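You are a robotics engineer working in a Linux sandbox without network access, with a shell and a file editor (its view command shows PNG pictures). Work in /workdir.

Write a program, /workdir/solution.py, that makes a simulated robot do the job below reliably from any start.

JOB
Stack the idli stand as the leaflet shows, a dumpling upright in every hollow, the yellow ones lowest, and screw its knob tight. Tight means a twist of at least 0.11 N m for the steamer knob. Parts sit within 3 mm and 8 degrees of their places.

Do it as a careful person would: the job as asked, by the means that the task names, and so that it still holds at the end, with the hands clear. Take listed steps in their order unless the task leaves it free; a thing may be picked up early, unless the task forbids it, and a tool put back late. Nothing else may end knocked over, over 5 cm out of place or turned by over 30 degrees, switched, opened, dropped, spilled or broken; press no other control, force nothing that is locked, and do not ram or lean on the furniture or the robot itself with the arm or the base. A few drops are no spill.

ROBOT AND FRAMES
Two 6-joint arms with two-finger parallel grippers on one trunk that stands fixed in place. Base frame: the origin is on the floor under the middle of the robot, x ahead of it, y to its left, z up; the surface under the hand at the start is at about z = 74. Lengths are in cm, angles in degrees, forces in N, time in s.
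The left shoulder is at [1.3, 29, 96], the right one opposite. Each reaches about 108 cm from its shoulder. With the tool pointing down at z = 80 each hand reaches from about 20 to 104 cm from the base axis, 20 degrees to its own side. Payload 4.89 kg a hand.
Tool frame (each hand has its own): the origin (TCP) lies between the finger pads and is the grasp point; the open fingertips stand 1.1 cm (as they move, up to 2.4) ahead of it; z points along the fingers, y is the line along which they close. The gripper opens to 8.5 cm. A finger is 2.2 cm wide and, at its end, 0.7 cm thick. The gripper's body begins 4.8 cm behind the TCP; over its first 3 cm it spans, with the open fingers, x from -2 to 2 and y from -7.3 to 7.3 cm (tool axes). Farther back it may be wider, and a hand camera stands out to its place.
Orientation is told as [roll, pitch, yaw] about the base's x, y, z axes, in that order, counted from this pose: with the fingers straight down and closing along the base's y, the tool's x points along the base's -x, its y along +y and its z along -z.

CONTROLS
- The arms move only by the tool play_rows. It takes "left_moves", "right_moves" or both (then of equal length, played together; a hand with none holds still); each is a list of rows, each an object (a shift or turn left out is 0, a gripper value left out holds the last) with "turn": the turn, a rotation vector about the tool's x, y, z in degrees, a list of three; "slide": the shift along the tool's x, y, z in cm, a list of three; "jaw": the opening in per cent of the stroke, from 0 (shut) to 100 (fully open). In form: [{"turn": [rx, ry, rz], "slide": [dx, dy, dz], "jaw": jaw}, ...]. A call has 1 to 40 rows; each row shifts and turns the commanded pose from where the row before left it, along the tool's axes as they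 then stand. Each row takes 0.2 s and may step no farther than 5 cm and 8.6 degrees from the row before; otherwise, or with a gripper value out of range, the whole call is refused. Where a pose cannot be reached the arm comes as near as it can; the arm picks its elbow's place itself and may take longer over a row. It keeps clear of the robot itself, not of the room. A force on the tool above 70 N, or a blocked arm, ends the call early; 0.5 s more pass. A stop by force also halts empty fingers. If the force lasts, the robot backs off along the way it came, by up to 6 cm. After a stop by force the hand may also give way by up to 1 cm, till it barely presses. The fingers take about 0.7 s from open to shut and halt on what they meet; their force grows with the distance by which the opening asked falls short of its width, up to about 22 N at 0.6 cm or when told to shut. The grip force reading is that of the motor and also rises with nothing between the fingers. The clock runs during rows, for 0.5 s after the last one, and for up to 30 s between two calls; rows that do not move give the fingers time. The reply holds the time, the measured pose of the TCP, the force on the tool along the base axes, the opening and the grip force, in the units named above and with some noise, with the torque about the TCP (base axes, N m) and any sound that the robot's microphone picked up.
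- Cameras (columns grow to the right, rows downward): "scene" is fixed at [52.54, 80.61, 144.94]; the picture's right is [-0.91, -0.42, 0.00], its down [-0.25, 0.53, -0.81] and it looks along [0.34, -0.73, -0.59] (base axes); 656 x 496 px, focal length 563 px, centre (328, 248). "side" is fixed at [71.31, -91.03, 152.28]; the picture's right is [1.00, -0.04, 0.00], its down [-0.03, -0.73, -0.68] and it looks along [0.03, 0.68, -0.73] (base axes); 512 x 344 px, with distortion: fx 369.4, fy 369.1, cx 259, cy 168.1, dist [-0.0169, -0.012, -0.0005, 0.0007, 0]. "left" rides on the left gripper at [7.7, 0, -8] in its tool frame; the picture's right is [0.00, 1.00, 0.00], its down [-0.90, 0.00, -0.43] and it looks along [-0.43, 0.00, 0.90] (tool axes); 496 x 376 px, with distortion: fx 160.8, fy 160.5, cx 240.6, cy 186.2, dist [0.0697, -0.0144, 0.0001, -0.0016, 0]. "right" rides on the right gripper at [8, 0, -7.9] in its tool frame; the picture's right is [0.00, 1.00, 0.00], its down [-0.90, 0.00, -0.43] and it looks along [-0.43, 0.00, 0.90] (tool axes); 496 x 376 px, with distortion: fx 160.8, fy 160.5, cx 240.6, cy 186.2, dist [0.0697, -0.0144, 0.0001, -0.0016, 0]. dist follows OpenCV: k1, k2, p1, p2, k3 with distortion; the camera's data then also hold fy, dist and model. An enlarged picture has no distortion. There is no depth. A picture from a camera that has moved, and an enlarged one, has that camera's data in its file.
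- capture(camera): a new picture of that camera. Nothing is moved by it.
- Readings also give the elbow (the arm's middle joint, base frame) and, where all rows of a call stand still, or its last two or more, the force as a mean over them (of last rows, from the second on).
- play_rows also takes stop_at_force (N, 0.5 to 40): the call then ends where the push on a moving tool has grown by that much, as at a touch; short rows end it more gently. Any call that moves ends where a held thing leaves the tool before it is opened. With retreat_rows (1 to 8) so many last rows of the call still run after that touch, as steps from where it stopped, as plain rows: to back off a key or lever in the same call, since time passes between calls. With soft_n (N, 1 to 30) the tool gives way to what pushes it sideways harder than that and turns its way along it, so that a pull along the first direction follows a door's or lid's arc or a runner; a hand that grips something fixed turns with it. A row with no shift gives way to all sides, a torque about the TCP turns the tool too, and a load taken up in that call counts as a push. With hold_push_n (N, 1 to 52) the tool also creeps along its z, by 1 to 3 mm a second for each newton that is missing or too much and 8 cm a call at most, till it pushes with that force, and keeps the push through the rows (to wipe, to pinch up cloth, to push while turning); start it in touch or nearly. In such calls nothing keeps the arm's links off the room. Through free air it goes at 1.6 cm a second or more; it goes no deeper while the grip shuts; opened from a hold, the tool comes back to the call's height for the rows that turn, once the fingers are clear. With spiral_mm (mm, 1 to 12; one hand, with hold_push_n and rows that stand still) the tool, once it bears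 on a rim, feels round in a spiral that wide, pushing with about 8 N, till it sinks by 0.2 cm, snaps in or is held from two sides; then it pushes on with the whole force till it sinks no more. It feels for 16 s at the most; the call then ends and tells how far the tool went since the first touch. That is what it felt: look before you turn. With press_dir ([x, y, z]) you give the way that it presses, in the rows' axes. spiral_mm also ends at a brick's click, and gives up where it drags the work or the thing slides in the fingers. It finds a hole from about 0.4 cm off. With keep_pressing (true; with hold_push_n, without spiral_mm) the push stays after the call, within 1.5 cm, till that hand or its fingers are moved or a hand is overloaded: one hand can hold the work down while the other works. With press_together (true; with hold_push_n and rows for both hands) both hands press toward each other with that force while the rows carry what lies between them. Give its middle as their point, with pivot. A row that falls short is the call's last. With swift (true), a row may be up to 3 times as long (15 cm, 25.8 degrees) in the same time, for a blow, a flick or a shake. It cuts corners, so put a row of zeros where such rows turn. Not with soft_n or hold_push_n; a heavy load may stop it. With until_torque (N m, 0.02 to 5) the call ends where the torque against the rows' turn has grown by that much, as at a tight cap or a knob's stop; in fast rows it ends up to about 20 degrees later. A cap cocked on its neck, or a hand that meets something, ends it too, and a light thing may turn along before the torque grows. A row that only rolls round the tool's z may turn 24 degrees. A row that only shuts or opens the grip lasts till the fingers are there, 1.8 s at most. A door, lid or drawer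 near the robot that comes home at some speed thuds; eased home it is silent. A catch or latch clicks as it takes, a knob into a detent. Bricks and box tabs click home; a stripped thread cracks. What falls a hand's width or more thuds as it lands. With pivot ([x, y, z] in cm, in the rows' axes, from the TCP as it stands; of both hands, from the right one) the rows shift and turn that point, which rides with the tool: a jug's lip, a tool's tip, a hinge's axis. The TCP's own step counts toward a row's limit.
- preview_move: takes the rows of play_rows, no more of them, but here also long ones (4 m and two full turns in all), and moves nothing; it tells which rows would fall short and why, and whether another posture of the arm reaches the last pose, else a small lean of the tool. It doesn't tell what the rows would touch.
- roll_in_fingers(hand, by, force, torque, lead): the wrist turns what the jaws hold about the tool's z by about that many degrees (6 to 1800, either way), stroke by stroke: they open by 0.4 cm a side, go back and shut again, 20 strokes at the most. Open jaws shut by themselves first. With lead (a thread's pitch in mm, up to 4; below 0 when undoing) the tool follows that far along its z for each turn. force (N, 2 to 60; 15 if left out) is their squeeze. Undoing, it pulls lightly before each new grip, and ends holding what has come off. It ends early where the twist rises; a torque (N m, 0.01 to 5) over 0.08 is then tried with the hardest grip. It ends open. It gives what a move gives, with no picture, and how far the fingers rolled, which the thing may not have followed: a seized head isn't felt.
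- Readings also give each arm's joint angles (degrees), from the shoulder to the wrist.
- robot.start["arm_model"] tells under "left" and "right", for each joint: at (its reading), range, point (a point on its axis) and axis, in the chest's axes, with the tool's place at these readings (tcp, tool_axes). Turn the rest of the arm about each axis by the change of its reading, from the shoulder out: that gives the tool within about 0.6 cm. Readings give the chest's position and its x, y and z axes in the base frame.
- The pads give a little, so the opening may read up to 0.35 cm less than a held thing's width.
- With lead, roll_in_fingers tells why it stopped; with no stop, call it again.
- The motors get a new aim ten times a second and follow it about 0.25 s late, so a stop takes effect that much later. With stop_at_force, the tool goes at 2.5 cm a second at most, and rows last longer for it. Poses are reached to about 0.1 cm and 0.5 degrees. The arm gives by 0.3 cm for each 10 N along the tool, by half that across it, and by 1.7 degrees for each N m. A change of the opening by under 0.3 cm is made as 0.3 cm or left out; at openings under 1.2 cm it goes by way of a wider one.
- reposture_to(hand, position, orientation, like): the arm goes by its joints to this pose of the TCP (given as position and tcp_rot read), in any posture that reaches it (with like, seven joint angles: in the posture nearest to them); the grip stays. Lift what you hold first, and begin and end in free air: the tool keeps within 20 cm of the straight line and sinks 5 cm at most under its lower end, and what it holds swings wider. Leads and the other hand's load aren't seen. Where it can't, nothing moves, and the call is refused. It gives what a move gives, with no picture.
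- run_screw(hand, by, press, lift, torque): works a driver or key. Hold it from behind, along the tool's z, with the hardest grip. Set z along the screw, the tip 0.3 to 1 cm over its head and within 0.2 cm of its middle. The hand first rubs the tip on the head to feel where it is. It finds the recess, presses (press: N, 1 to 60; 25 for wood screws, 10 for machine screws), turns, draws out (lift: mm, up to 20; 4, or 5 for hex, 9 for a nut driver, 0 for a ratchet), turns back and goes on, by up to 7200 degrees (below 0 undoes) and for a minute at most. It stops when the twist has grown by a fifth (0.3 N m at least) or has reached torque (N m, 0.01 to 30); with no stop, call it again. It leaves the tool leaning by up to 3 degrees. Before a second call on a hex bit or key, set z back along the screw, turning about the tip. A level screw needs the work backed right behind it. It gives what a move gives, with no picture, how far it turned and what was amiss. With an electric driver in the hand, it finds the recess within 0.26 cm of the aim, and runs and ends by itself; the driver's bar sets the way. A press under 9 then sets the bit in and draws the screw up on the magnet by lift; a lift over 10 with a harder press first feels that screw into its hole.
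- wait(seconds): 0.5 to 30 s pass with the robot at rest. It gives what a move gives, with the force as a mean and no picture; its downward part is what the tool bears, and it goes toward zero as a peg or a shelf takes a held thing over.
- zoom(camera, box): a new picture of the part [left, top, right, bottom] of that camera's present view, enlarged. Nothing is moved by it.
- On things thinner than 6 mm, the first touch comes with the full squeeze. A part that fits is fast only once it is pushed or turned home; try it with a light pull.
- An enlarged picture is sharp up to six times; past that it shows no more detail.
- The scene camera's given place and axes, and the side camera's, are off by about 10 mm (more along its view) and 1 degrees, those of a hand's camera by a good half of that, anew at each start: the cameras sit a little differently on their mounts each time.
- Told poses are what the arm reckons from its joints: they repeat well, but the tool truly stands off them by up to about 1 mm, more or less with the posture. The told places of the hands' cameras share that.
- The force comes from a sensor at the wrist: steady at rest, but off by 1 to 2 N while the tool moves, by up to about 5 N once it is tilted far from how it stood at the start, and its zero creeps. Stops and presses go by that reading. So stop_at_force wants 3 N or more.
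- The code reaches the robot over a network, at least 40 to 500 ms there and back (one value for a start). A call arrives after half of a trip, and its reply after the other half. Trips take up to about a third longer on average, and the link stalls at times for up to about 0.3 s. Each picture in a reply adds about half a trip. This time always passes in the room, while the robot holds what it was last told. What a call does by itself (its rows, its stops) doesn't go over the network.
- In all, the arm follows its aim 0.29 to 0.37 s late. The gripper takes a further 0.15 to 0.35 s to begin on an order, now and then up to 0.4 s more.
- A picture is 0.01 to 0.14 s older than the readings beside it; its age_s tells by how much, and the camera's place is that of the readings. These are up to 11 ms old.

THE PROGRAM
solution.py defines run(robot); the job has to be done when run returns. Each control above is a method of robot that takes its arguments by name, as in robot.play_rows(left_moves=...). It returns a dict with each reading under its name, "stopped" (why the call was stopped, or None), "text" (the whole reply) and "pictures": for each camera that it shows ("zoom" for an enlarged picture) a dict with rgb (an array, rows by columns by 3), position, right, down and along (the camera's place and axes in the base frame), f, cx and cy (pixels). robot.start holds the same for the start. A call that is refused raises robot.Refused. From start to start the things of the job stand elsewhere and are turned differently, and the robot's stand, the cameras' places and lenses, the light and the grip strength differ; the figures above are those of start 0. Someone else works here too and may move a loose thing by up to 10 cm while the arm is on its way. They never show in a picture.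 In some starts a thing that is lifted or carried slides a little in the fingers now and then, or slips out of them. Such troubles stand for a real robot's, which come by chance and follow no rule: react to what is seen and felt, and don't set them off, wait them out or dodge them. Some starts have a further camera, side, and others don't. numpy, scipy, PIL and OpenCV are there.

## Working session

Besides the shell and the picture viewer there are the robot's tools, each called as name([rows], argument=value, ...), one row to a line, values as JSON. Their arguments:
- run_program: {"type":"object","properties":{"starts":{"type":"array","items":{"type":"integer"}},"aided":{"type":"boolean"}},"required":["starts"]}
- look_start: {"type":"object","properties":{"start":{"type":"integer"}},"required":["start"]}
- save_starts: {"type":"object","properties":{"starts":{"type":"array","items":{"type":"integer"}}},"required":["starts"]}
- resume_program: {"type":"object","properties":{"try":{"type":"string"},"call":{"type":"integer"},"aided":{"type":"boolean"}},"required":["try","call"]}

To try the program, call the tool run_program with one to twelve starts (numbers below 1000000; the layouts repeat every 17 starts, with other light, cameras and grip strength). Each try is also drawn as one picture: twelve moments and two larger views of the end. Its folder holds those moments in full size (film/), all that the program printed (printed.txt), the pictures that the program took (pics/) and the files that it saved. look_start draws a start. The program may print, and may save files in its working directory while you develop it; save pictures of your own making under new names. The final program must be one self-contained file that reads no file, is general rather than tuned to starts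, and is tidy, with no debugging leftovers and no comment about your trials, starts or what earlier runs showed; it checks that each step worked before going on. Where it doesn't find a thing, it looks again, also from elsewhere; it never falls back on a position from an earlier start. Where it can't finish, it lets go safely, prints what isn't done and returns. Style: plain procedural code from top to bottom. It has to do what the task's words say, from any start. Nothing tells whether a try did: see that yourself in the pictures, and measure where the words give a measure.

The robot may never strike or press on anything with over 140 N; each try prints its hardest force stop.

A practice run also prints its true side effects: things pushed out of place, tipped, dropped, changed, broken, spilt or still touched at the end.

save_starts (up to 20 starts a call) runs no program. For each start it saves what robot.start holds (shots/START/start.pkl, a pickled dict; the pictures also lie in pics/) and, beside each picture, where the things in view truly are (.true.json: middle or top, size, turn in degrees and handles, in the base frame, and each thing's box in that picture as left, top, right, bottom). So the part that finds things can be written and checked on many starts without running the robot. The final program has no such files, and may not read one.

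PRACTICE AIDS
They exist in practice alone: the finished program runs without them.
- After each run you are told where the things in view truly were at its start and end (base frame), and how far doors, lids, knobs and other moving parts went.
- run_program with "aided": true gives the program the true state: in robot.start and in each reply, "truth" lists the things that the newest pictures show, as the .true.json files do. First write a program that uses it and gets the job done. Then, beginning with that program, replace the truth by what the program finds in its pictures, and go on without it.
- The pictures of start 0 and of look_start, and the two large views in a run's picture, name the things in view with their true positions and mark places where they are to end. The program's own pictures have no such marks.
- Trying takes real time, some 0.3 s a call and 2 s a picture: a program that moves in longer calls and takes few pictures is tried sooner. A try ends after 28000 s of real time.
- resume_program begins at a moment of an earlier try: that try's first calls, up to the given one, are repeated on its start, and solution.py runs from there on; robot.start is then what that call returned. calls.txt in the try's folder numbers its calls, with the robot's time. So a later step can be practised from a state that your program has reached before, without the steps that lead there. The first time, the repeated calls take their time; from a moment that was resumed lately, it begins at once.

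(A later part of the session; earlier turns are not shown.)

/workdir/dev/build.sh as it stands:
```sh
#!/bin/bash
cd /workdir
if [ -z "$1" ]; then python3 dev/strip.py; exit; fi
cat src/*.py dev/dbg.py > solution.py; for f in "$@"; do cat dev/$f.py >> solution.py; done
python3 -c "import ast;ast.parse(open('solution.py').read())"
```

View /tmp/v0.png

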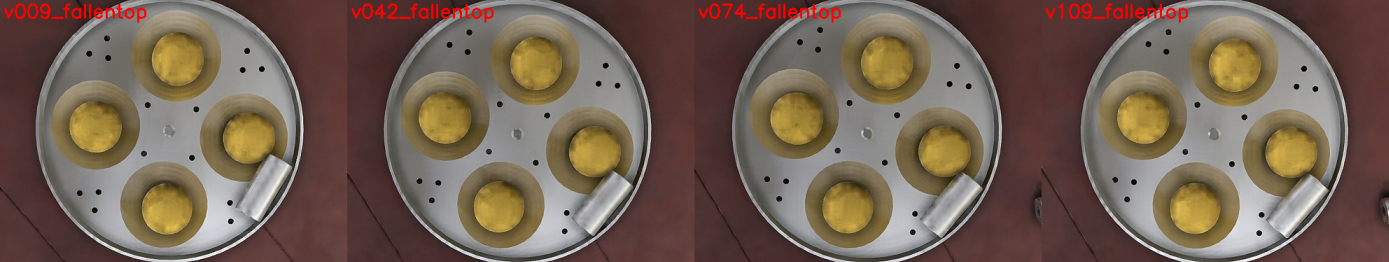

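```bash
cd /workdir; ls; ls src dev; dev/build.sh; wc -l solution.py src/*
```

```text
dev
pics
runs
shots
solution.py
src
start0
tools
dev:
ba.py
base.py
build.sh
cal.pkl
dbg.py
e1.py
e2.py
e3.py
e4.py
e5.py
full.py
g1.py
g2.py
g3.py
g4.py
g5.py
g6.py
g7.py
g8.py
k1.py
k2.py
k3.py
k4.py
mk.sh
mkcal.py
off.py
ol.py
r1.py
r2.py
r3.py
replay.py
s1.py
s2.py
show.py
strip.py
sub.py
sum.sh
t1.py
t2.py
t3.py
t4.py
t5.py
t6.py
t7.py
t8.py
t9.py

src:
00_head.py
10_geometry.py
20_motion.py
30_camera.py
40_plates.py
50_survey.py
60_shapes.py
70_handling.py
75_stand.py
80_rims.py
95_main.py
unused top: []
unused in take_stock ['old']
2305 lines; long: []
  2305 solution.py
    69 src/00_head.py
   210 src/10_geometry.py
   101 src/20_motion.py
   117 src/30_camera.py
   179 src/40_plates.py
   220 src/50_survey.py
   162 src/60_shapes.py
   414 src/70_handling.py
   205 src/75_stand.py
   603 src/80_rims.py
    72 src/95_main.py
  4657 total
```

```bash
cd /workdir; cat src/00_head.py src/10_geometry.py src/20_motion.py src/30_camera.py
```

```text
"""Stacks the idli stand: spacers, plates and dumplings in the leaflet's order, then the knob.

Lengths are in cm and angles in degrees. A pose is a 4 x 4 matrix in the base frame.
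"""
import itertools

import cv2
import numpy as np
from scipy import ndimage
from scipy.optimize import least_squares
from scipy.spatial.transform import Rotation

HANDS = ("right", "left")
UP = np.array([0.0, 0.0, 1.0])

# The arms.
UPPER_ARM, FOREARM, WRIST_SIDE, WRIST_LINK, TOOL_LENGTH = 42.5, 39.2, 13.4, 10.0, 24.2
FULL_REACH = 81.2
WRIST_TURN = 168.0
STROKE = 8.5
FINGERS_DOWN = np.diag([-1.0, 1.0, -1.0, 1.0])

# The parts.
FOOT_RADIUS, BOSS_HEIGHT, ROD_RADIUS, TIP_RADIUS, ROD_HEIGHT = 6.6, 1.2, 0.3, 0.18, 15.85
SPACER_RADIUS, BORE_RADIUS = 1.0, 0.35
SPACER_HEIGHT = {"short": 2.0, "long": 4.4}
PLATE_RADIUS, DECK_HEIGHT, DECK_THICKNESS, RIM_HEIGHT = 9.15, 1.5, 0.3, 0.9
HOLLOW_OFFSET, HOLLOW_RADIUS, HOLLOW_DEPTH = 5.2, 3.1, 1.2
STEAM_HOLES = np.array([[r * np.cos(np.radians(a + b)), r * np.sin(np.radians(a + b)), 0.0]
                        for a in (0, 90, 180, 270) for r, b in ((2.4, 0), (6.6, 0), (7.7, 6), (7.7, -6))])
PLEATS, PLEAT_RADIUS, FOLDS_OVER_WAIST = 11, 1.7, 1.5
TOP_DECK, BOARD_HEIGHT, LEAFLET_HEIGHT, LEAFLET_SLOPE = 12.9, 1.0, 32.0, 0.25
PROFILES = {"round": [[(0, 0), (1.04, 0), (1.55, 0.39), (1.8, 1.09), (1.75, 1.79), (1.4, 2.5), (0.79, 2.91), (0, 3.03)]],
            "pointed": [[(0, 0), (1.1, 0), (1.54, 0.42), (1.74, 1.14), (1.59, 1.95), (0.27, 3.52), (0, 3.69)]],
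            "short": [[(0, 0), (1.0, 0), (1.0, 2.0), (0, 2.0)]],
            "long": [[(0, 0), (1.0, 0), (1.0, 4.4), (0, 4.4)]],
            "knob": [[(0, 0), (0.88, 0), (0.88, 1.4), (0, 1.4)],
                     [(0, 0.8), (0.88, 0.8), (1.46, 1.39), (1.46, 2.29), (1.19, 2.63), (0, 2.63)]]}

# How high above its base each small thing is gripped, how wide it is there, and where that point lies in the tool.
WAIST = {"round": 1.35, "pointed": 1.3, "short": 1.45, "long": 3.3, "knob": 1.85}
WIDTH = {"round": 3.6, "pointed": 3.5, "short": 2.0, "long": 2.0, "knob": 2.9}
GRIP_POINT = {"round": (-0.4, 0, 1.45), "pointed": (-0.45, 0, 1.5), "short": (0, 0, 1.7), "long": (0, 0, 1.4),
              "knob": (0, 0, 1.7)}
RESTING = {"short": (0, 90), "long": (0, 90), "knob": (0, 67, 90, 180)}
DUMPLINGS = ("round", "pointed")
NAMES = {"round": "yellow dumpling", "pointed": "white dumpling", "short": "short spacer", "long": "long spacer", "knob": "knob",
         "plate": "plate"}
LAYERS = ("round", "pointed", "pointed")
SOFT_GRIP, RELEASE_HEIGHT, UPRIGHT = 3.46, 0.6, 8.0
FINAL_TWIST, LEAD = 0.2, 1.0

# With the tool leaning this far, its camera looks straight down on what the fingers hold.
LEAN = 40.0
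PITCHES = np.arange(-45, 51, 5)
RIM_LEAN, RIM_GRIP_HEIGHT = 25.0, 0.3
TRAVEL_HEIGHT = 23.0
CELL = 0.25
OVEREXPOSED = 250

S = {}


class Failed(Exception):
    """A step did not work."""


# A picture that shows nothing of what was looked for may also leave a fit without data.
TROUBLES = (Failed, ValueError, IndexError, cv2.error)


# ---------------------------------------------------------------- geometry

def unit(v):
    return v / np.linalg.norm(v, axis=-1, keepdims=True)


def wrap(angle, period=360.0):
    return (angle + period / 2) % period - period / 2


def heading(angle):
    return np.array([np.cos(np.radians(angle)), np.sin(np.radians(angle)), 0.0])


def bearing(v):
    return np.degrees(np.arctan2(v[1], v[0]))


def span(a, b):
    """The level distance between two points."""
    return np.hypot(a[0] - b[0], a[1] - b[1])


def frame(place=(0, 0, 0), turn=(0, 0, 0)):
    """The pose at a place, turned by a rotation vector."""
    pose = np.eye(4)
    pose[:3, :3] = Rotation.from_rotvec(np.radians(turn)).as_matrix()
    pose[:3, 3] = place
    return pose


def turn_of(pose):
    return np.degrees(Rotation.from_matrix(pose[:3, :3]).as_rotvec())


def apply(pose, points):
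    return np.asarray(points, float) @ pose[:3, :3].T + pose[:3, 3]


def shifted(pose, shift):
    moved = pose.copy()
    moved[:3, 3] += shift
    return moved


def tool_pose(place, roll, pitch, yaw, point=(0, 0, 0)):
    """The pose of a tool that has its given point at a place."""
    pose = np.eye(4)
    pose[:3, :3] = Rotation.from_euler("xyz", [roll, pitch, yaw], degrees=True).as_matrix()
    pose = pose @ FINGERS_DOWN
    pose[:3, 3] = np.asarray(place, float) - pose[:3, :3] @ np.asarray(point, float)
    return pose


def at_height(place, height):
    """The point over a place, so high above the table."""
    return np.array([place[0], place[1], S["table"] + height])


# ---------------------------------------------------------------- reach and clearance

def posture(hand, pose):
    """How far the arm is stretched, how far its wrist is turned, its bearing and points along its links."""
    side = 1.0 if hand == "right" else -1.0
    shoulder = S["shoulder"][hand]
    wrist = pose[:3, 3] - TOOL_LENGTH * pose[:3, 2]
    way = bearing(wrist - shoulder) - side * np.degrees(np.arcsin(min(1.0, WRIST_SIDE / span(wrist, shoulder))))
    ahead, across = heading(way), heading(way + 90)
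    link = unit(np.cross(pose[:3, 2], across))
    bend = wrist - WRIST_LINK * link
    end = bend - side * WRIST_SIDE * across
    stretch = np.linalg.norm(end - shoulder)
    twist = np.degrees(np.arctan2(np.cross(link, pose[:3, 0]) @ pose[:3, 2], -link @ pose[:3, 0]))
    rise = np.arctan2(end[2] - shoulder[2], (end - shoulder) @ ahead) + np.arccos(np.clip(
        (UPPER_ARM ** 2 + stretch ** 2 - FOREARM ** 2) / (2 * UPPER_ARM * stretch), -1, 1))
    elbow = shoulder + UPPER_ARM * (np.cos(rise) * ahead + np.sin(rise) * UP)
    links = np.vstack([np.linspace(pose[:3, 3] - 17 * pose[:3, 2], wrist, 3), np.linspace(wrist, bend, 3),
                       np.linspace(bend, end, 4), np.linspace(end, elbow, 10)])
    return stretch, twist, way, links


def reachable(hand, pose):
    stretch, twist, _, _ = posture(hand, pose)
    return 25 < stretch < FULL_REACH and abs(twist) < WRIST_TURN


def angles_of(hand, pose):
    """Roll, pitch and yaw of a pose, the yaw counted the way that the wrist has to turn."""
    angles = Rotation.from_matrix((pose @ FINGERS_DOWN)[:3, :3]).as_euler("xyz", degrees=True)
    _, twist, way, _ = posture(hand, pose)
    angles[2] = way + twist + wrap(angles[2] - way - twist)
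    return angles


def fingertip(opening):
    """How far the fingertips stand ahead of the TCP."""
    return np.sqrt(5.715 ** 2 - (opening / 2 - 0.55) ** 2) - 3.295


def hand_boxes(opening):
    """Boxes round the fingers, the body and the camera, as ranges along the tool's axes."""
    tip, pad = fingertip(opening), opening / 2
    finger = [((-1.1, 1.1), (pad, pad + 0.7), (tip - 3.8, tip)),
              ((-0.9, 0.9), (pad, pad + 1.3), (tip - 4.6, tip - 0.7)),
              ((-1.8, 1.8), (pad - 0.3, pad + 3.0), (-5.0, tip - 4.0))]
    other = [(x, (-y[1], -y[0]), z) for x, y, z in finger]
    width = 6.5 + 0.1 * opening
    return finger + other + [((-2.0, 2.0), (-width, width), (-10.0, -4.8)), ((-4.0, 4.0), (-4.3, 4.3), (-17.0, -10.0)),
                             ((-5.8, -3.2), (-1.7, 1.7), (-12.9, -8.4)), ((3.8, 10.3), (-1.7, 1.7), (-13.0, -8.5))]


def hand_points(opening):
    key = ("hand", round(opening, 1))
    if key not in S:
        points = []
        for box in hand_boxes(opening):
            grid = np.stack(np.meshgrid(*[np.linspace(a, b, int((b - a) / 1.1) + 2) for a, b in box]), -1).reshape(-1, 3)
            points.append(grid[((grid == grid.min(0)) | (grid == grid.max(0))).any(1)])
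        S[key] = np.vstack(points)
    return S[key]


def outline_of(thing):
    """Upright cylinders round a thing, as (x, y, radius, height)."""
    x, y = thing["at"][:2]
    if thing["kind"] == "plate":
        return [(x, y, PLATE_RADIUS, DECK_HEIGHT + RIM_HEIGHT)]
    if thing["kind"] != "foot":
        return [(x, y, 1.9 if thing["kind"] in DUMPLINGS else 1.5, 5.4)]
    return [(x, y, FOOT_RADIUS, BOSS_HEIGHT), (x, y, SPACER_RADIUS, S["stack"]), (x, y, ROD_RADIUS, ROD_HEIGHT)]


def obstacles(skip):
    """Upright cylinders (x, y, radius, z of the top) round the things on the table and on the stand.

    Skip is a thing, or "rod" for work along the rod, or "hollow" for work in the top plate's hollows.
    """
    cylinders = [(0.0, 0.0, 0.0, 0.0)] + [part for thing in S["things"] if thing is not skip
                                          for part in outline_of(thing)[:1 if skip == "rod" else None]]
    if S["tiers"]:
        deck = S["tiers"][-1]["deck"]
        cylinders.append((*S["foot"]["at"][:2], PLATE_RADIUS, deck + (-2.5 if skip == "hollow" else RIM_HEIGHT)))
        for index in S["tiers"][-1]["filled"]:
            cylinders += [(*hollow(index)[:2], 1.8, deck + 1.2), (*hollow(index)[:2], 1.0, deck + 2.4)]
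    return np.array(cylinders) + [0, 0, 0, S["table"]]


def hollow(index):
    """The middle of the bottom of a hollow of the top plate."""
    tier = S["tiers"][-1]
    return at_height(S["foot"]["at"], tier["deck"] - HOLLOW_DEPTH) + HOLLOW_OFFSET * heading(tier["yaw"] + 45 + 90 * index)


def outside(out, over):
    """The distance from a body, given the distances from its side and its top."""
    return np.where((out > 0) & (over > 0), np.hypot(out, over), np.maximum(out, over))


def leaflet_gap(points):
    if "leaflet" not in S:
        return np.full(len(points), np.inf)
    front, right, left = S["leaflet"]
    height = points[:, 2] - S["table"]
    beside = np.maximum(right - points[:, 1], points[:, 1] - left)
    return outside(outside(front + LEAFLET_SLOPE * height - points[:, 0], beside), height - LEAFLET_HEIGHT)


def board_gap(points):
    if "board" not in S:
        return np.full(len(points), np.inf)
    pose, half = S["board"]
    local = apply(np.linalg.inv(pose), points)
    return outside((np.abs(local[:, :2]) - half).max(1), local[:, 2])


def gaps(points, skip=None):
    """The distance of each point from the nearest thing."""
    cylinders = obstacles(skip)
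    out = np.hypot(points[:, None, 0] - cylinders[:, 0], points[:, None, 1] - cylinders[:, 1]) - cylinders[:, 2]
    return np.minimum(outside(out, points[:, None, 2] - cylinders[:, 3]).min(1), leaflet_gap(points))


def rod_gap(pose, opening):
    """How near the hand comes to the rod."""
    ends = [at_height(S["foot"]["at"], height) for height in (BOSS_HEIGHT, ROD_HEIGHT)]
    rod, boxes = apply(np.linalg.inv(pose), np.linspace(*ends, 40))[:, None], np.array(hand_boxes(opening))
    beyond = np.maximum(boxes[..., 0] - rod, rod - boxes[..., 1])
    return (np.linalg.norm(np.maximum(beyond, 0), axis=-1) + np.minimum(beyond.max(-1), 0)).min() - ROD_RADIUS


def clearance(hand, pose, opening, skip=None):
    """How near the hand and the arm come to the things on the table. The fingertips may come near the table."""
    local, links = hand_points(opening), posture(hand, pose)[3]
    points = apply(pose, local)
    ground = np.minimum(points[:, 2] - S["table"], board_gap(points)) + np.where(local[:, 2] > -1.5, 0.6, -0.2)
    rod = np.inf if "foot" not in S or skip is S["foot"] or skip == "rod" else rod_gap(pose, opening) - 0.3
    return min(gaps(points, skip).min(), ground.min(), rod, gaps(links, skip).min() - 6.5, links[:, 2].min() - S["table"] - 7.5)


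def apart(hand, pose, other_pose):
    """How near an arm comes to the other one."""
    mine, other = (np.vstack([posture(h, p)[3], apply(p, [(0, 0, -2), (0, 0, -9), (5, 0, -10)])])
                   for h, p in ((hand, pose), (other_hand(hand), other_pose)))
    return np.linalg.norm(mine[:, None] - other, axis=2).min() - 13.0


def other_hand(hand):
    return HANDS[1 - HANDS.index(hand)]


# ---------------------------------------------------------------- motion

def reading(hand, name):
    return np.array(S["reply"][hand + "_" + name], float)


def pose_of(hand):
    return tool_pose(reading(hand, "position"), *reading(hand, "tcp_rot"))


def opening_of(hand):
    return float(reading(hand, "opening"))


def note(hand, reply):
    """Keeps a reply, and where it leaves the hand. True if the call was stopped."""
    S["reply"] = reply
    drift(hand)
    S["aim"][hand] = pose_of(hand)
    return bool(reply["stopped"])


def follow(hand, poses, step=4.5, opening=None, **options):
    """Moves the tool through poses, in rows of at most the given step. True if it was stopped on the way."""
    rows, last = [], S["aim"][hand]
    for pose in poses:
        change = np.linalg.inv(last) @ pose
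        turn = turn_of(change)
        count = int(max(np.linalg.norm(change[:3, 3]) / step, np.linalg.norm(turn) / 8.3)) + 1
        for i in range(count):
            slide = frame(turn=-turn * i / count)[:3, :3] @ change[:3, 3] / count
            rows.append({"slide": slide.tolist(), "turn": (turn / count).tolist()})
        last = pose
    if opening is not None:
        rows[0]["jaw"] = 100 * opening / STROKE
    if not options:
        rows.append({})
    for first in range(0, len(rows), 40):
        for row in rows[first:first + 40]:
            S["aim"][hand] = S["aim"][hand] @ frame(row.get("slide", (0, 0, 0)), row.get("turn", (0, 0, 0)))
        if note(hand, S["robot"].play_rows(**{hand + "_moves": rows[first:first + 40]}, **options)):
            return True
    return False


def move(hand, poses, step=4.5, opening=None):
    """A move through free air."""
    if follow(hand, poses, step, opening):
        raise Failed("the %s hand was %s" % (hand, S["reply"]["stopped"]))


def set_jaw(hand, opening):
    note(hand, S["robot"].play_rows(**{hand + "_moves": [{"jaw": 100 * opening / STROKE}, {}]}))


def raised(pose):
    """A pose brought up to where the hand passes over everything."""
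    return shifted(pose, UP * max(0.0, S["table"] + TRAVEL_HEIGHT - pose[2, 3]))


def drawn_in(hand, pose):
    """A pose drawn toward the shoulder till it is in reach and clear of the leaflet."""
    for _ in range(80):
        stretch, _, _, links = posture(hand, pose)
        points = apply(pose, np.vstack([hand_points(STROKE), S["load"][hand]]))
        gap = min(leaflet_gap(links).min() - 7.0, leaflet_gap(points).min() - 1.0)
        if stretch < FULL_REACH and gap > 0:
            break
        pose = shifted(pose, 0.5 * heading(bearing(S["shoulder"][hand] - pose[:3, 3])))
    return pose


def glide(hand, start, goal, step=4.0):
    """Poses from one pose to another that turn the wrist the way it can go and stay in reach."""
    first, last = angles_of(hand, start), angles_of(hand, goal)
    count = int(max(np.linalg.norm(goal[:3, 3] - start[:3, 3]) / step, np.linalg.norm(last - first) / (1.9 * step))) + 1
    return [drawn_in(hand, tool_pose(start[:3, 3] + (goal[:3, 3] - start[:3, 3]) * i / count,
                                     *(first + (last - first) * i / count))) for i in range(1, count)] + [goal]


def route(hand, goal, step=4.0):
    """Poses that lead up, across and down to a goal."""
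    start = S["aim"][hand]
    stops = [start, drawn_in(hand, raised(start)), drawn_in(hand, raised(goal)), goal]
    return [pose for a, b in zip(stops, stops[1:]) if not np.allclose(a, b) for pose in glide(hand, a, b, step)] or [goal]


def park(hand):
    """Takes a hand out of the other's way."""
    place = at_height(S["shoulder"][hand] + [42, 12 if hand == "left" else -12, 0], TRAVEL_HEIGHT + 5)
    if span(place, S["aim"][hand][:3, 3]) > 1:
        move(hand, route(hand, tool_pose(place, 0, 0, np.clip(angles_of(hand, S["aim"][hand])[2], -120, 120))))


def travel(hand, goal, step=4.0, opening=None, beside=False):
    """Goes to a pose over the things. The other hand makes room, unless this one is to work beside it."""
    if not beside:
        park(other_hand(hand))
    move(hand, route(hand, goal, step), step + 0.5, opening)


# ---------------------------------------------------------------- cameras

def told_camera(picture):
    pose = np.eye(4)
    pose[:3, :3] = np.column_stack([picture["right"], picture["down"], picture["along"]])
    pose[:3, 3] = picture["position"]
    return pose


def mount_of(hand):
    """The pose of a hand's camera in the tool frame."""
    return S["mount"][hand] @ S["mount_error"][hand]


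def project(view, points):
    local = apply(np.linalg.inv(view["camera"]), points)
    return view["f"] * local[..., :2] / np.maximum(local[..., 2:], 0.1) + view["centre"]


def rays(view, pixels):
    flat = (np.asarray(pixels, float) - view["centre"]) / view["f"]
    return unit(np.concatenate([flat, np.ones_like(flat[..., :1])], -1) @ view["camera"][:3, :3].T)


def onto_plane(view, pixels, point, normal=UP):
    """Where the lines of sight through pixels meet a plane."""
    eye, ways = view["camera"][:3, 3], rays(view, pixels)
    return eye + ways * (((point - eye) @ normal) / (ways @ normal))[..., None]


def sample(image, pixels):
    pixels = pixels.astype(np.float32)
    return cv2.remap(image, pixels[..., 0], pixels[..., 1], cv2.INTER_LINEAR, borderMode=cv2.BORDER_REPLICATE)


def look(hand, point, radius):
    """An enlarged picture of what lies within a radius of a point."""
    lens = S["robot"].start["pictures"][hand]
    height, width = lens["rgb"].shape[:2]
    local = apply(np.linalg.inv(pose_of(hand) @ mount_of(hand)), point)
    ball = local + radius * unit(np.array([d for d in itertools.product((-1.0, 0.0, 1.0), repeat=3) if any(d)]))
    flat = ball[:, :2] / np.maximum(ball[:, 2:], 0.1)
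    pixels = flat * lens["f"] + [lens["cx"], lens["cy"]]
    size = np.array([width, height])
    half = size / 2 * np.clip((np.ptp(pixels, axis=0) / size).max(), 1 / 6, 0.9)
    middle = np.clip((pixels.min(0) + pixels.max(0)) / 2, half, size - half)
    box = [int(round(v)) for v in np.concatenate([middle - half, middle + half])]
    picture = S["robot"].zoom(camera=hand, box=box)["pictures"]["zoom"]
    told = told_camera(picture)
    return corrected({"hand": hand, "raw": picture["rgb"], "told": told, "tool": told @ np.linalg.inv(S["mount"][hand]),
                      "f": np.array([picture["f"], picture.get("fy", picture["f"])]),
                      "centre": np.array([picture["cx"], picture["cy"]]), "opening": opening_of(hand)})


def corrected(view):
    """A view with what is known by now of its camera's mount and colour cast. Overexposed colours count as the brightest."""
    rgb = (view["raw"] / S["white"][view["hand"]]).astype(np.float32)
    view = dict(view, camera=view["told"] @ S["mount_error"][view["hand"]],
                rgb=np.where(view["raw"] < OVEREXPOSED, rgb, rgb.max(-1, keepdims=True)))
    return dict(view, free=free_of_hand(view))


def free_of_hand(view):
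    """A mask of the pixels that the hand's own fingers leave free."""
    free = np.ones(view["rgb"].shape[:2], np.uint8)
    for box in hand_boxes(view["opening"])[:7]:
        corners = apply(view["tool"], list(itertools.product(*box)))
        cv2.fillConvexPoly(free, cv2.convexHull(np.clip(project(view, corners), -9000, 9000).astype(np.int32)), 0)
    return free


def in_sight(hand, pose, point, radius):
    """Whether the camera of a hand at a pose shows all round a point, clear of the fingers."""
    x, y, z = apply(np.linalg.inv(pose @ mount_of(hand)), point)
    lowest = 0.33 if radius > 5 or abs(x) + radius < 0.3 * z else 0.17
    return z > 0 and abs(x) + 1.6 * radius < 1.25 * z and -1.0 * z < y - 1.4 * radius and y + radius < lowest * z


def viewpoint(hand, point, eye, radius, pitches=(LEAN, 20, 0), yaws=None, other_poses=()):
    """A pose that puts a hand's camera at or near the eye's place and shows a point, or None."""
    _, pitch_now, yaw_now = angles_of(hand, S["aim"][hand])
    choices = []
    for pitch in pitches:
        for yaw in yaw_now + np.arange(-180, 180, 20) if yaws is None else yaws:
            wanted = tool_pose(eye, 0, pitch, yaw, mount_of(hand)[:3, 3])
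            pose = drawn_in(hand, wanted)
            if reachable(hand, pose) and in_sight(hand, pose, point, radius):
                room = min([12.0] + [apart(hand, pose, other) for other in other_poses])
                cost = abs(angles_of(hand, pose)[2] - yaw_now) + abs(pitch - pitch_now) - 30 * room
                choices += [(cost + 30 * span(pose[:3, 3], wanted[:3, 3]), pose)] if room > 1 else []
    for _, pose in sorted(choices, key=lambda choice: choice[0]):
        if all(clearance(hand, step, STROKE) > 1.5 for step in (pose, drawn_in(hand, raised(pose)))):
            return pose
    return None


def go_and_see(hand, point, eye, radius, **options):
    """Takes a picture of a point from the eye's place or near it. None if the hand cannot get there."""
    pose = viewpoint(hand, point, eye, radius, **options)
    if pose is None:
        return None
    travel(hand, pose, opening=STROKE)
    return look(hand, point, radius)


def set_up(robot):
    start = robot.start
    S.clear()
    S.update(robot=robot, reply=start, table=74.0, things=[], tiers=[], stack=BOSS_HEIGHT, attempt=0, slid=0,
             shoulder={}, aim={}, mount={}, mount_error={}, white={}, load={}, held={})
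    for hand in HANDS:
        S["shoulder"][hand] = np.add(start["chest position"], start["arm_model"][hand]["point"][0])
        S["aim"][hand] = pose_of(hand)
        S["mount"][hand] = np.linalg.inv(pose_of(hand)) @ told_camera(start["pictures"][hand])
        S["mount_error"][hand], S["white"][hand], S["load"][hand] = np.eye(4), np.ones(3), np.zeros((0, 3))
```

```bash
cd /workdir; cat src/40_plates.py src/50_survey.py
```

```text
# ---------------------------------------------------------------- plates, and the cameras' true mounts

def disc(radius):
    return cv2.getStructuringElement(cv2.MORPH_ELLIPSE, (2 * int(radius) + 1,) * 2)


def flatten(view, pose, radius, cell):
    """The picture as it lies on a pose's x-y plane, where it is valid, and the cells' places in that plane."""
    ticks = np.arange(-radius, radius + cell / 2, cell)
    grid = np.stack(np.meshgrid(ticks, ticks, [0.0]), -1)[:, :, 0]
    pixels = project(view, apply(pose, grid))
    return sample(view["rgb"], pixels), usable(view, pixels), grid


def usable(view, pixels):
    inside = ((pixels > 1) & (pixels < np.array(view["free"].shape[::-1]) - 2)).all(-1)
    return inside & (sample(view["free"], pixels) > 0)


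def dark_spots(view, pose, radius):
    """Small dark spots on a bright plane, as places in that plane."""
    rgb, valid, grid = flatten(view, pose, radius, 0.05)
    light = cv2.GaussianBlur(rgb[..., 1], (0, 0), 1.0)
    around = cv2.morphologyEx(light, cv2.MORPH_CLOSE, disc(7))
    depth = (around - light) / (around + 10)
    count, labels, stats, _ = cv2.connectedComponentsWithStats(((depth > 0.25) & valid).astype(np.uint8))
    sizes = stats[:, 2:4]
    good = [i for i in range(1, count) if 3 <= sizes[i].min() and sizes[i].max() <= min(12, 1.7 * sizes[i].min())]
    middles = np.array(ndimage.center_of_mass(depth - 0.2, labels, good)).reshape(-1, 2)
    return grid[0, 0] + 0.05 * np.column_stack([middles[:, ::-1], np.zeros(len(middles))])


def match_holes(view, guess, reach, turns=range(0, 90, 2)):
    """Pairs a plate's steam holes with dark spots: the plate's pose in the guessed plane, the holes, their pixels."""
    spots = dark_spots(view, guess, PLATE_RADIUS + reach)
    best, pose = 0.0, np.eye(4)
    for turn in turns:
        shifts = (spots[:, None] - apply(frame(turn=turn * UP), STEAM_HOLES)).reshape(-1, 3)
        shifts = shifts[np.linalg.norm(shifts, axis=1) < reach]
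        votes = np.exp(-((shifts[:, None] - shifts) ** 2).sum(-1) / 0.3 ** 2).sum(1)
        if len(votes) and votes.max() > best:
            best, pose = votes.max(), frame(shifts[votes.argmax()], turn * UP)
    if best < 3:
        return None
    away = np.linalg.norm(apply(pose, STEAM_HOLES)[:, None] - spots, axis=2)
    found = away.min(1) < 0.5
    if found.sum() < 7:
        return None
    return guess @ pose, STEAM_HOLES[found], project(view, apply(guess, spots[away.argmin(1)][found]))


def misses(view, points, pixels):
    """By how many cm points miss the lines of sight through their pixels."""
    depth = apply(np.linalg.inv(view["camera"]), points)[:, 2:]
    return ((project(view, points) - pixels) * depth / view["f"]).ravel()


def plate_pose(view, guess, reach, level=True, turns=range(0, 90, 2)):
    """The pose of a plate's deck from its steam holes, or None."""
    for _ in range(2):
        match = match_holes(view, guess, reach, turns)
        if match is None:
            return None
        pose, holes, pixels = match
        stiff = np.array([0, 0, 0.01, 1, 1, 0]) if level else np.full(6, 0.001)
        fit = least_squares(lambda q: np.append(misses(view, apply(pose @ frame(q[:3], q[3:]), holes), pixels), stiff * q),
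                            np.zeros(6), loss="cauchy", f_scale=0.04)
        guess, reach, turns = pose @ frame(fit.x[:3], fit.x[3:]), 0.5, [0]
    return guess if (np.abs(fit.fun[:-6]).reshape(-1, 2).max(1) < 0.08).sum() >= 7 else None


def pair_views(views, error, place):
    """Each picture of one plate with the holes that it shows, and that plate's rough pose."""
    pairs, plate = [], None
    for view in views:
        match = match_holes(dict(view, camera=view["told"] @ error), frame(place), 3.0)
        if match is not None:
            plate = match[0] if plate is None else plate
            quarter = 90 * round(bearing((np.linalg.inv(plate) @ match[0])[:3, 0]) / 90)
            pairs.append((view, apply(frame(turn=quarter * UP), match[1]), match[2]))
    return pairs, plate


def fit_mount(views, place):
    """The error of a camera's mount, and the pose of a plate, from several pictures of that plate. Or None."""
    error = max((frame(along * UP) for along in (0.0, -1.5, 1.5)),
                key=lambda tried: sum(len(holes) for _, holes, _ in pair_views(views, tried, place)[0]))
    for _ in range(2):
        pairs, plate = pair_views(views, error, place)
        if len(pairs) < 4:
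            return None

        def errors(q):
            return np.concatenate([0.01 * q[:6]] + [
                misses(dict(view, camera=view["told"] @ frame(q[:3], q[3:6])),
                       apply(plate @ frame(q[6:9], q[9] * UP), holes), pixels) for view, holes, pixels in pairs])

        fit = least_squares(errors, np.zeros(10), loss="soft_l1", f_scale=0.04)
        error, plate = frame(fit.x[:3], fit.x[3:6]), plate @ frame(fit.x[6:9], fit.x[9] * UP)
        place = plate[:3, 3]
    return (error, plate) if np.percentile(np.abs(fit.fun), 90) < 0.12 else None


def white_of(colours, share):
    """The colour cast of the palest share of some pixels, leaving out those that are overexposed."""
    colours = np.reshape(colours, (-1, 3)).astype(float)
    colours = colours[colours.max(1) < OVEREXPOSED]
    pale = colours[colours.min(1) >= np.quantile(colours.min(1), 1 - share)]
    return np.median(pale / pale[:, 1:2], axis=0)


def calibrate(hand, place):
    """Finds how a hand's camera truly sits, and its colour cast, from pictures of a plate all round. True if it did."""
    way = bearing(place - S["shoulder"][hand]) + (9 if hand == "left" else -9)
    views = []
    for turn, pitch in ((140, 45), (70, 10), (0, -15), (0, 10), (-70, 10), (-140, 45)):
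        along = (tool_pose(place, 0, pitch + 8, way + turn) @ mount_of(hand))[:3, 2]
        eye = place - along * max(34, (TRAVEL_HEIGHT + 11) / -along[2])
        views.append(go_and_see(hand, place, eye, PLATE_RADIUS + 1.5, pitches=[pitch], yaws=[way + turn]))
    views = [view for view in views if view is not None]
    found = fit_mount(views, place)
    if found is None:
        return False
    S["mount_error"][hand], plate = found
    S["white"][hand] = white_of([flatten(dict(corrected(view), rgb=view["raw"]), plate, 5.5, 0.25)[0] for view in views], 0.9)
    S.setdefault("decks", []).append(plate[2, 3])
    return True


def deck_edges():
    """Points on the edges of a plate's hollows and steam holes, and the ways across those edges."""
    circles = [(HOLLOW_OFFSET * heading(a), HOLLOW_RADIUS, 6) for a in range(45, 360, 90)] + [(h, 0.18, 60) for h in STEAM_HOLES]
    ways = [(middle, radius, heading(a)) for middle, radius, step in circles for a in range(0, 360, step)]
    return np.array([middle + radius * way for middle, radius, way in ways]), np.array([way for _, _, way in ways])


def edge_strength(view, slopes, pose, points, ways):
    """How clearly a picture has an edge across each way at points of a pose, from -1 to 1; and the pixels."""
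    pixels = project(view, apply(pose, points))
    along = unit(project(view, apply(pose, points + 0.02 * np.cross(UP, ways))) - pixels)
    slope = sample(slopes, pixels.reshape(len(pixels), -1, 2)).reshape(pixels.shape)
    across, beside = along[..., 0] * slope[..., 1] - along[..., 1] * slope[..., 0], (along * slope).sum(-1)
    valid = usable(view, pixels.reshape(len(pixels), -1, 2)).reshape(pixels.shape[:-1])
    return valid * (across ** 2 - beside ** 2) / (across ** 2 + beside ** 2 + 0.12 ** 2), pixels, along


def track_plate(view, guesses, stiff=0.0, fewest=150):
    """The pose of a plate's deck from the edges on it, starting at the best of some guesses, and a score up to 1.

    Stiff keeps the guess's tilt. The score is lower if fewer points of the edges than the fewest are in sight.
    """
    points, ways = deck_edges()
    light = np.sqrt(view["rgb"][..., 1] + 5)
    coarse, fine = (np.dstack(np.gradient(cv2.GaussianBlur(light, (0, 0), blur))[::-1]) for blur in (2.0, 0.9))
    scores = [edge_strength(view, 2 * coarse, guess, points[:240], ways[:240])[0].mean() for guess in guesses]
    results = []
    for index in np.argsort(scores)[::-1][:3]:
        pose = guesses[index]
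        for reach, count in ((0.45, 240), (0.25, 240), (0.12, None), (0.06, None)):
            offsets = np.linspace(-reach, reach, 25)[:, None]
            across = ways[:count, None]
            strength, pixels, along = edge_strength(view, fine, pose, points[:count, None] + offsets * across, across)
            best = (np.arange(len(pixels)), (strength - 0.1 * (offsets.T / reach) ** 2).argmax(1))
            good = strength[best] > 0.25
            if good.sum() < 30:
                break
            pixels, along, chosen = pixels[best][good], along[best][good], points[:count][good]

            def errors(q):
                missed = misses(view, apply(pose @ frame(q[:3], q[3:]), chosen), pixels).reshape(-1, 2)
                return np.concatenate([missed[:, 0] * along[:, 1] - missed[:, 1] * along[:, 0], 0.01 * q, stiff * q[3:5]])

            q = least_squares(errors, np.zeros(6), loss="cauchy", f_scale=reach / 4, max_nfev=15).x
            pose = pose @ frame(q[:3], q[3:])
        strength = edge_strength(view, fine, pose, points[:240], ways[:240])[0]
        results.append((pose, float(strength.sum() / max(fewest, np.count_nonzero(strength)))))
    return max(results, key=lambda result: result[1])


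# ---------------------------------------------------------------- finding the things

def hues(rgb):
    """Masks of the table's red, the board's green, the yellow dough and all that has no colour."""
    smooth = cv2.GaussianBlur(rgb, (0, 0), 0.8) + 2
    red, warm = np.log(smooth[..., 0] / smooth[..., 1]), np.log(smooth[..., 1] / smooth[..., 2])
    return {"red": (red > 0.2) & (warm < 0.55 * red), "green": red < -0.14,
            "yellow": (warm > 0.5) & (red > -0.05) & (red < 0.42), "grey": (red > -0.12) & (red < 0.15) & (warm < 0.26)}


def chart(views, height):
    """The table at a height, put together from the views that look most steeply down: colours, seen cells, places."""
    grid = np.stack(np.meshgrid(np.arange(40, 130, CELL), np.arange(-90, 75, CELL), [S["table"] + height]), -1)[:, :, 0]
    rgb, nearest = np.zeros(grid.shape, np.float32), np.full(grid.shape[:2], np.inf)
    for view in views:
        pixels = project(view, grid)
        away = np.linalg.norm(grid - view["camera"][:3, 3], axis=-1)
        better = usable(view, pixels) & (away < nearest)
        rgb[better], nearest[better] = sample(view["rgb"], pixels)[better], away[better]
    return rgb, np.isfinite(nearest), grid


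def charted(mask, points):
    """What a chart's mask holds at places."""
    cells = (np.asarray(points)[..., 1::-1] - [-90, 40]) / CELL
    return ndimage.map_coordinates(mask.astype(np.uint8), np.moveaxis(cells, -1, 0), order=0) > 0


def hull_of(mask):
    """The convex hull of a mask's broad parts."""
    broad = cv2.morphologyEx(mask.astype(np.uint8), cv2.MORPH_OPEN, disc(2.5 / CELL))
    hull = np.zeros_like(broad)
    if broad.any():
        cv2.fillConvexPoly(hull, cv2.convexHull(cv2.findNonZero(broad)), 1)
    return hull > 0


def filled(mask, largest):
    """A mask with its holes filled, up to so many cells in size."""
    labels, _ = ndimage.label(~mask)
    return mask | (np.bincount(labels.ravel()) <= largest)[labels]


def discs_in(mask, cell, smallest):
    """The largest discs that fit into a mask without much overlap, as (row, column, radius)."""
    room = cv2.distanceTransform(np.pad(mask, 1).astype(np.uint8), cv2.DIST_L2, 0)[1:-1, 1:-1] * cell
    peaks = np.argwhere((room >= smallest) & (room == cv2.dilate(room, disc(0.6 * smallest / cell))))
    discs = []
    for row, column in sorted(peaks, key=lambda peak: -room[tuple(peak)]):
        if all(np.hypot(row - r, column - c) * cell > radius + 0.3 * room[row, column] for r, c, radius in discs):
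            discs.append((row, column, room[row, column]))
    return discs


def find_furniture(views):
    """Notes how far the table reaches and where the leaflet stands."""
    rgb, seen, grid = chart(views, 0.0)
    hue = hues(rgb)
    S["top"] = hull_of(hue["red"] & seen)
    rest = filled(hue["grey"] & seen, 12 / CELL ** 2) & S["top"]
    for thing in large_things(views):
        rest &= np.linalg.norm(grid[..., :2] - thing["at"][:2], axis=-1) > outline_of(thing)[0][2] + 1.2
    labels, count = ndimage.label(cv2.morphologyEx(rest.astype(np.uint8), cv2.MORPH_OPEN, disc(2.5 / CELL)))
    if count:
        card = grid[labels == 1 + np.bincount(labels.ravel())[1:].argmax()]
        edge = card[card[:, 0] < card[:, 0].min() + 5]
        S["leaflet"] = (edge[:, 0].min(), edge[:, 1].min(), edge[:, 1].max())


def large_things(views):
    """The plates and the foot that views show whole."""
    rgb, seen, grid = chart(views, 1.2)
    steel = filled(hues(rgb)["grey"] & seen, 12 / CELL ** 2)
    things = []
    for row, column, radius in discs_in(steel, CELL, 5.5):
        place = grid[row, column]
        ring = place + (radius + 1.3) * np.array([heading(a) for a in range(0, 360, 5)])
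        bare = charted(hues(rgb)["red"] | hues(rgb)["green"], ring).mean()
        if bare > 0.45 and charted(seen, ring).mean() > 0.9 and charted(S["top"], ring).mean() > 0.7 and radius < 10.5:
            things.append({"kind": "plate" if radius > 7.4 else "foot", "at": place})
    return things


def small_things(view):
    """The dumplings, spacers and knob that a view shows whole."""
    middle = onto_plane(view, np.array(view["free"].shape[::-1]) / 2, at_height((0, 0), 1.7))
    rgb, valid, grid = flatten(view, frame(middle), 34, 0.1)
    grid, hue, eye = grid + middle, hues(rgb), view["camera"][:3, 3]
    behind = eye + (grid - eye) * (eye[2] - S["table"]) / (eye[2] - middle[2])
    light = cv2.GaussianBlur(rgb[..., 1], (0, 0), 0.8)
    if not (hue["red"] & valid).any():
        return []
    light /= np.median(rgb[hue["red"] & valid][:, 0])
    grey = filled(hue["grey"] & valid, 120) & charted(S["top"], behind)
    things = []
    for colour, mask in (("yellow", filled(hue["yellow"] & valid, 120)), ("grey", grey)):
        for row, column, radius in discs_in(mask, 0.1, 0.55 if colour == "grey" else 1.1):
            if radius > 2.3 or not 30 < min(row, column) <= max(row, column) < len(grid) - 31:
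                continue
            near = np.s_[row - 30:row + 31, column - 30:column + 31]
            out = np.linalg.norm(grid[near] - grid[row, column], axis=-1)
            ring = (out > radius + 0.5) & (out < radius + 1.0)
            if not valid[near][out < radius + 1.0].all() or mask[near][ring].mean() > 0.35:
                continue
            shade = np.median(light[near][out < 0.9 * radius])
            bore = light[near][out < 0.45].min() / np.median(light[near][(out > 0.5) & (out < 0.85)])
            kind = ("round" if colour == "yellow" else "spacer" if radius < 1.4 and bore < 0.5
                    else "knob" if shade < 1.05 and 0.9 < radius < 1.6 else "pointed" if radius > 1.3 else "stray")
            if not behind_stand(eye, grid[row, column], 0.5):
                things.append({"kind": kind, "at": grid[row, column]})
    return things


def behind_stand(eye, point, margin):
    """Whether the stand, as it is stacked by now, comes within a margin of the line of sight to a point."""
    if "foot" not in S:
        return False
    line = np.linspace(point, eye, 80)
    out, height = np.hypot(*(line - S["foot"]["at"])[:, :2].T) - margin, line[:, 2] - S["table"]
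    plates = S["tiers"][-1]["deck"] + RIM_HEIGHT if S["tiers"] else 0.0
    return bool((((out < SPACER_RADIUS) & (height < ROD_HEIGHT + 2)) | ((out < PLATE_RADIUS) & (height < plates))).any())


def note_board(views):
    rgb, seen, grid = chart(views, BOARD_HEIGHT)
    S["green"] = np.where(seen, hues(rgb)["green"] & S["top"], S.get("green", False))
    cells = grid[hull_of(cv2.morphologyEx(S["green"].astype(np.uint8), cv2.MORPH_CLOSE, disc(2 / CELL)))]
    if len(cells):
        middle, size, turn = cv2.minAreaRect(cells[:, :2].astype(np.float32))
        S["board"] = (frame(at_height(middle, BOARD_HEIGHT), turn * UP), np.array(size) / 2 + 0.9)


def note_things(found, gone):
    """Takes found things into the list. Listed things that were not found again are dropped where gone says so."""
    kept = []
    for thing in found:
        twins = [old for old in S["things"] if old["kind"] == thing["kind"] and span(old["at"], thing["at"]) < 2.6]
        if not twins:
            S["things"].append(thing)
        twin = min(twins, key=lambda old: span(old["at"], thing["at"]), default=thing)
        if not any(twin is other for other in kept):
            twin["at"] = thing["at"]
            kept.append(twin)
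    S["things"] = [old for old in S["things"]
                   if old["kind"] == "foot" or any(old is other for other in kept) or not gone(old)]


def loose_plates(views):
    return [thing for thing in large_things(views)
            if thing["kind"] == "plate" and not (S["tiers"] and span(thing["at"], S["foot"]["at"]) < 8)]


def find_foot(views):
    """The place of the disc on the table whose edge is most like the foot's, or None."""
    fits = [rings(view, frame(at_height(thing["at"], 0.2)), [FOOT_RADIUS], 2.0, 0.1)
            for thing in large_things(views) if thing["kind"] == "foot" for view in views]
    place, score = max(fits, key=lambda fit: fit[1], default=(None, 0.0))
    trace(None, "foot", place, score)
    return place if score > 0.6 else None


def survey_views(shift=(0, 0)):
    """Pictures of the whole table, from above everything that stands on it."""
    views = []
    for hand, spots in (("left", ((70, 14), (70, 40), (98, 40), (98, 14))),
                        ("right", ((70, -12), (70, -36), (70, -60), (98, -60), (98, -36), (98, -12)))):
        for x, y in np.add(spots, shift):
            eye = at_height((x - (20 if x < 84 else 8), y), LEAFLET_HEIGHT + 14)
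            views.append(go_and_see(hand, at_height((x, y), 2), eye, 19, pitches=(0, 20, 40)))
    return [view for view in views if view is not None]


def take_stock(views):
    """Lists the things anew from pictures of the whole table."""
    find_furniture(views)
    note_board(views)
    foot = None if S["tiers"] else find_foot(views)
    if foot is not None:
        S["foot"]["at"] = foot
    found = [(span(view["camera"][:3, 3], thing["at"]), thing) for view in views for thing in small_things(view)]
    note_things(loose_plates(views) + [thing for _, thing in sorted(found, key=lambda pair: pair[0])], lambda old: True)


def scan(hand, place, radius=16):
    """Looks at the table round a place from above, and brings the list of things up to date there. True if it could."""
    place = at_height(place, 1.7)
    lean = heading(bearing(place - S["foot"]["at"])) * (10 if S["tiers"] and span(place, S["foot"]["at"]) < 16 else 0)
    view = go_and_see(hand, place, at_height(place + lean - [4, 0, 0], 2.2 * radius + 2), radius, pitches=(20, 0, 40))
    if view is None:
        return False
    note_board([view])
    note_things(loose_plates([view]) + small_things(view),
                lambda old: span(old["at"], place) < (radius - 12 if old["kind"] == "plate" else radius - 4))
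    return True


def get_bearings():
    """Surveys the table, calibrates both hand cameras on a plate and lists the things."""
    done = set()
    for shift in ((0, 0), (-5, 8), (4, -8)):
        views = survey_views(shift)
        for hand in set(HANDS) - done:
            S["white"][hand] = white_of(np.vstack([view["raw"] for view in views if view["hand"] == hand]), 0.1)
        views = [corrected(view) for view in views]
        find_furniture(views)
        plates = sorted(loose_plates(views), key=lambda plate: np.linalg.norm(plate["at"][:2]))
        for hand in HANDS:
            if hand not in done and plates and calibrate(hand, at_height(plates[0]["at"], DECK_HEIGHT)):
                done.add(hand)
        views = [corrected(view) for view in views]
        foot = find_foot(views)
        if len(done) == 2 and foot is not None:
            S["table"] = np.mean(S["decks"]) - DECK_HEIGHT
            S["foot"] = {"kind": "foot", "at": foot}
            S["things"] = [S["foot"]]
            take_stock(views)
            return
    raise Failed("the foot or the plates were not found")
```

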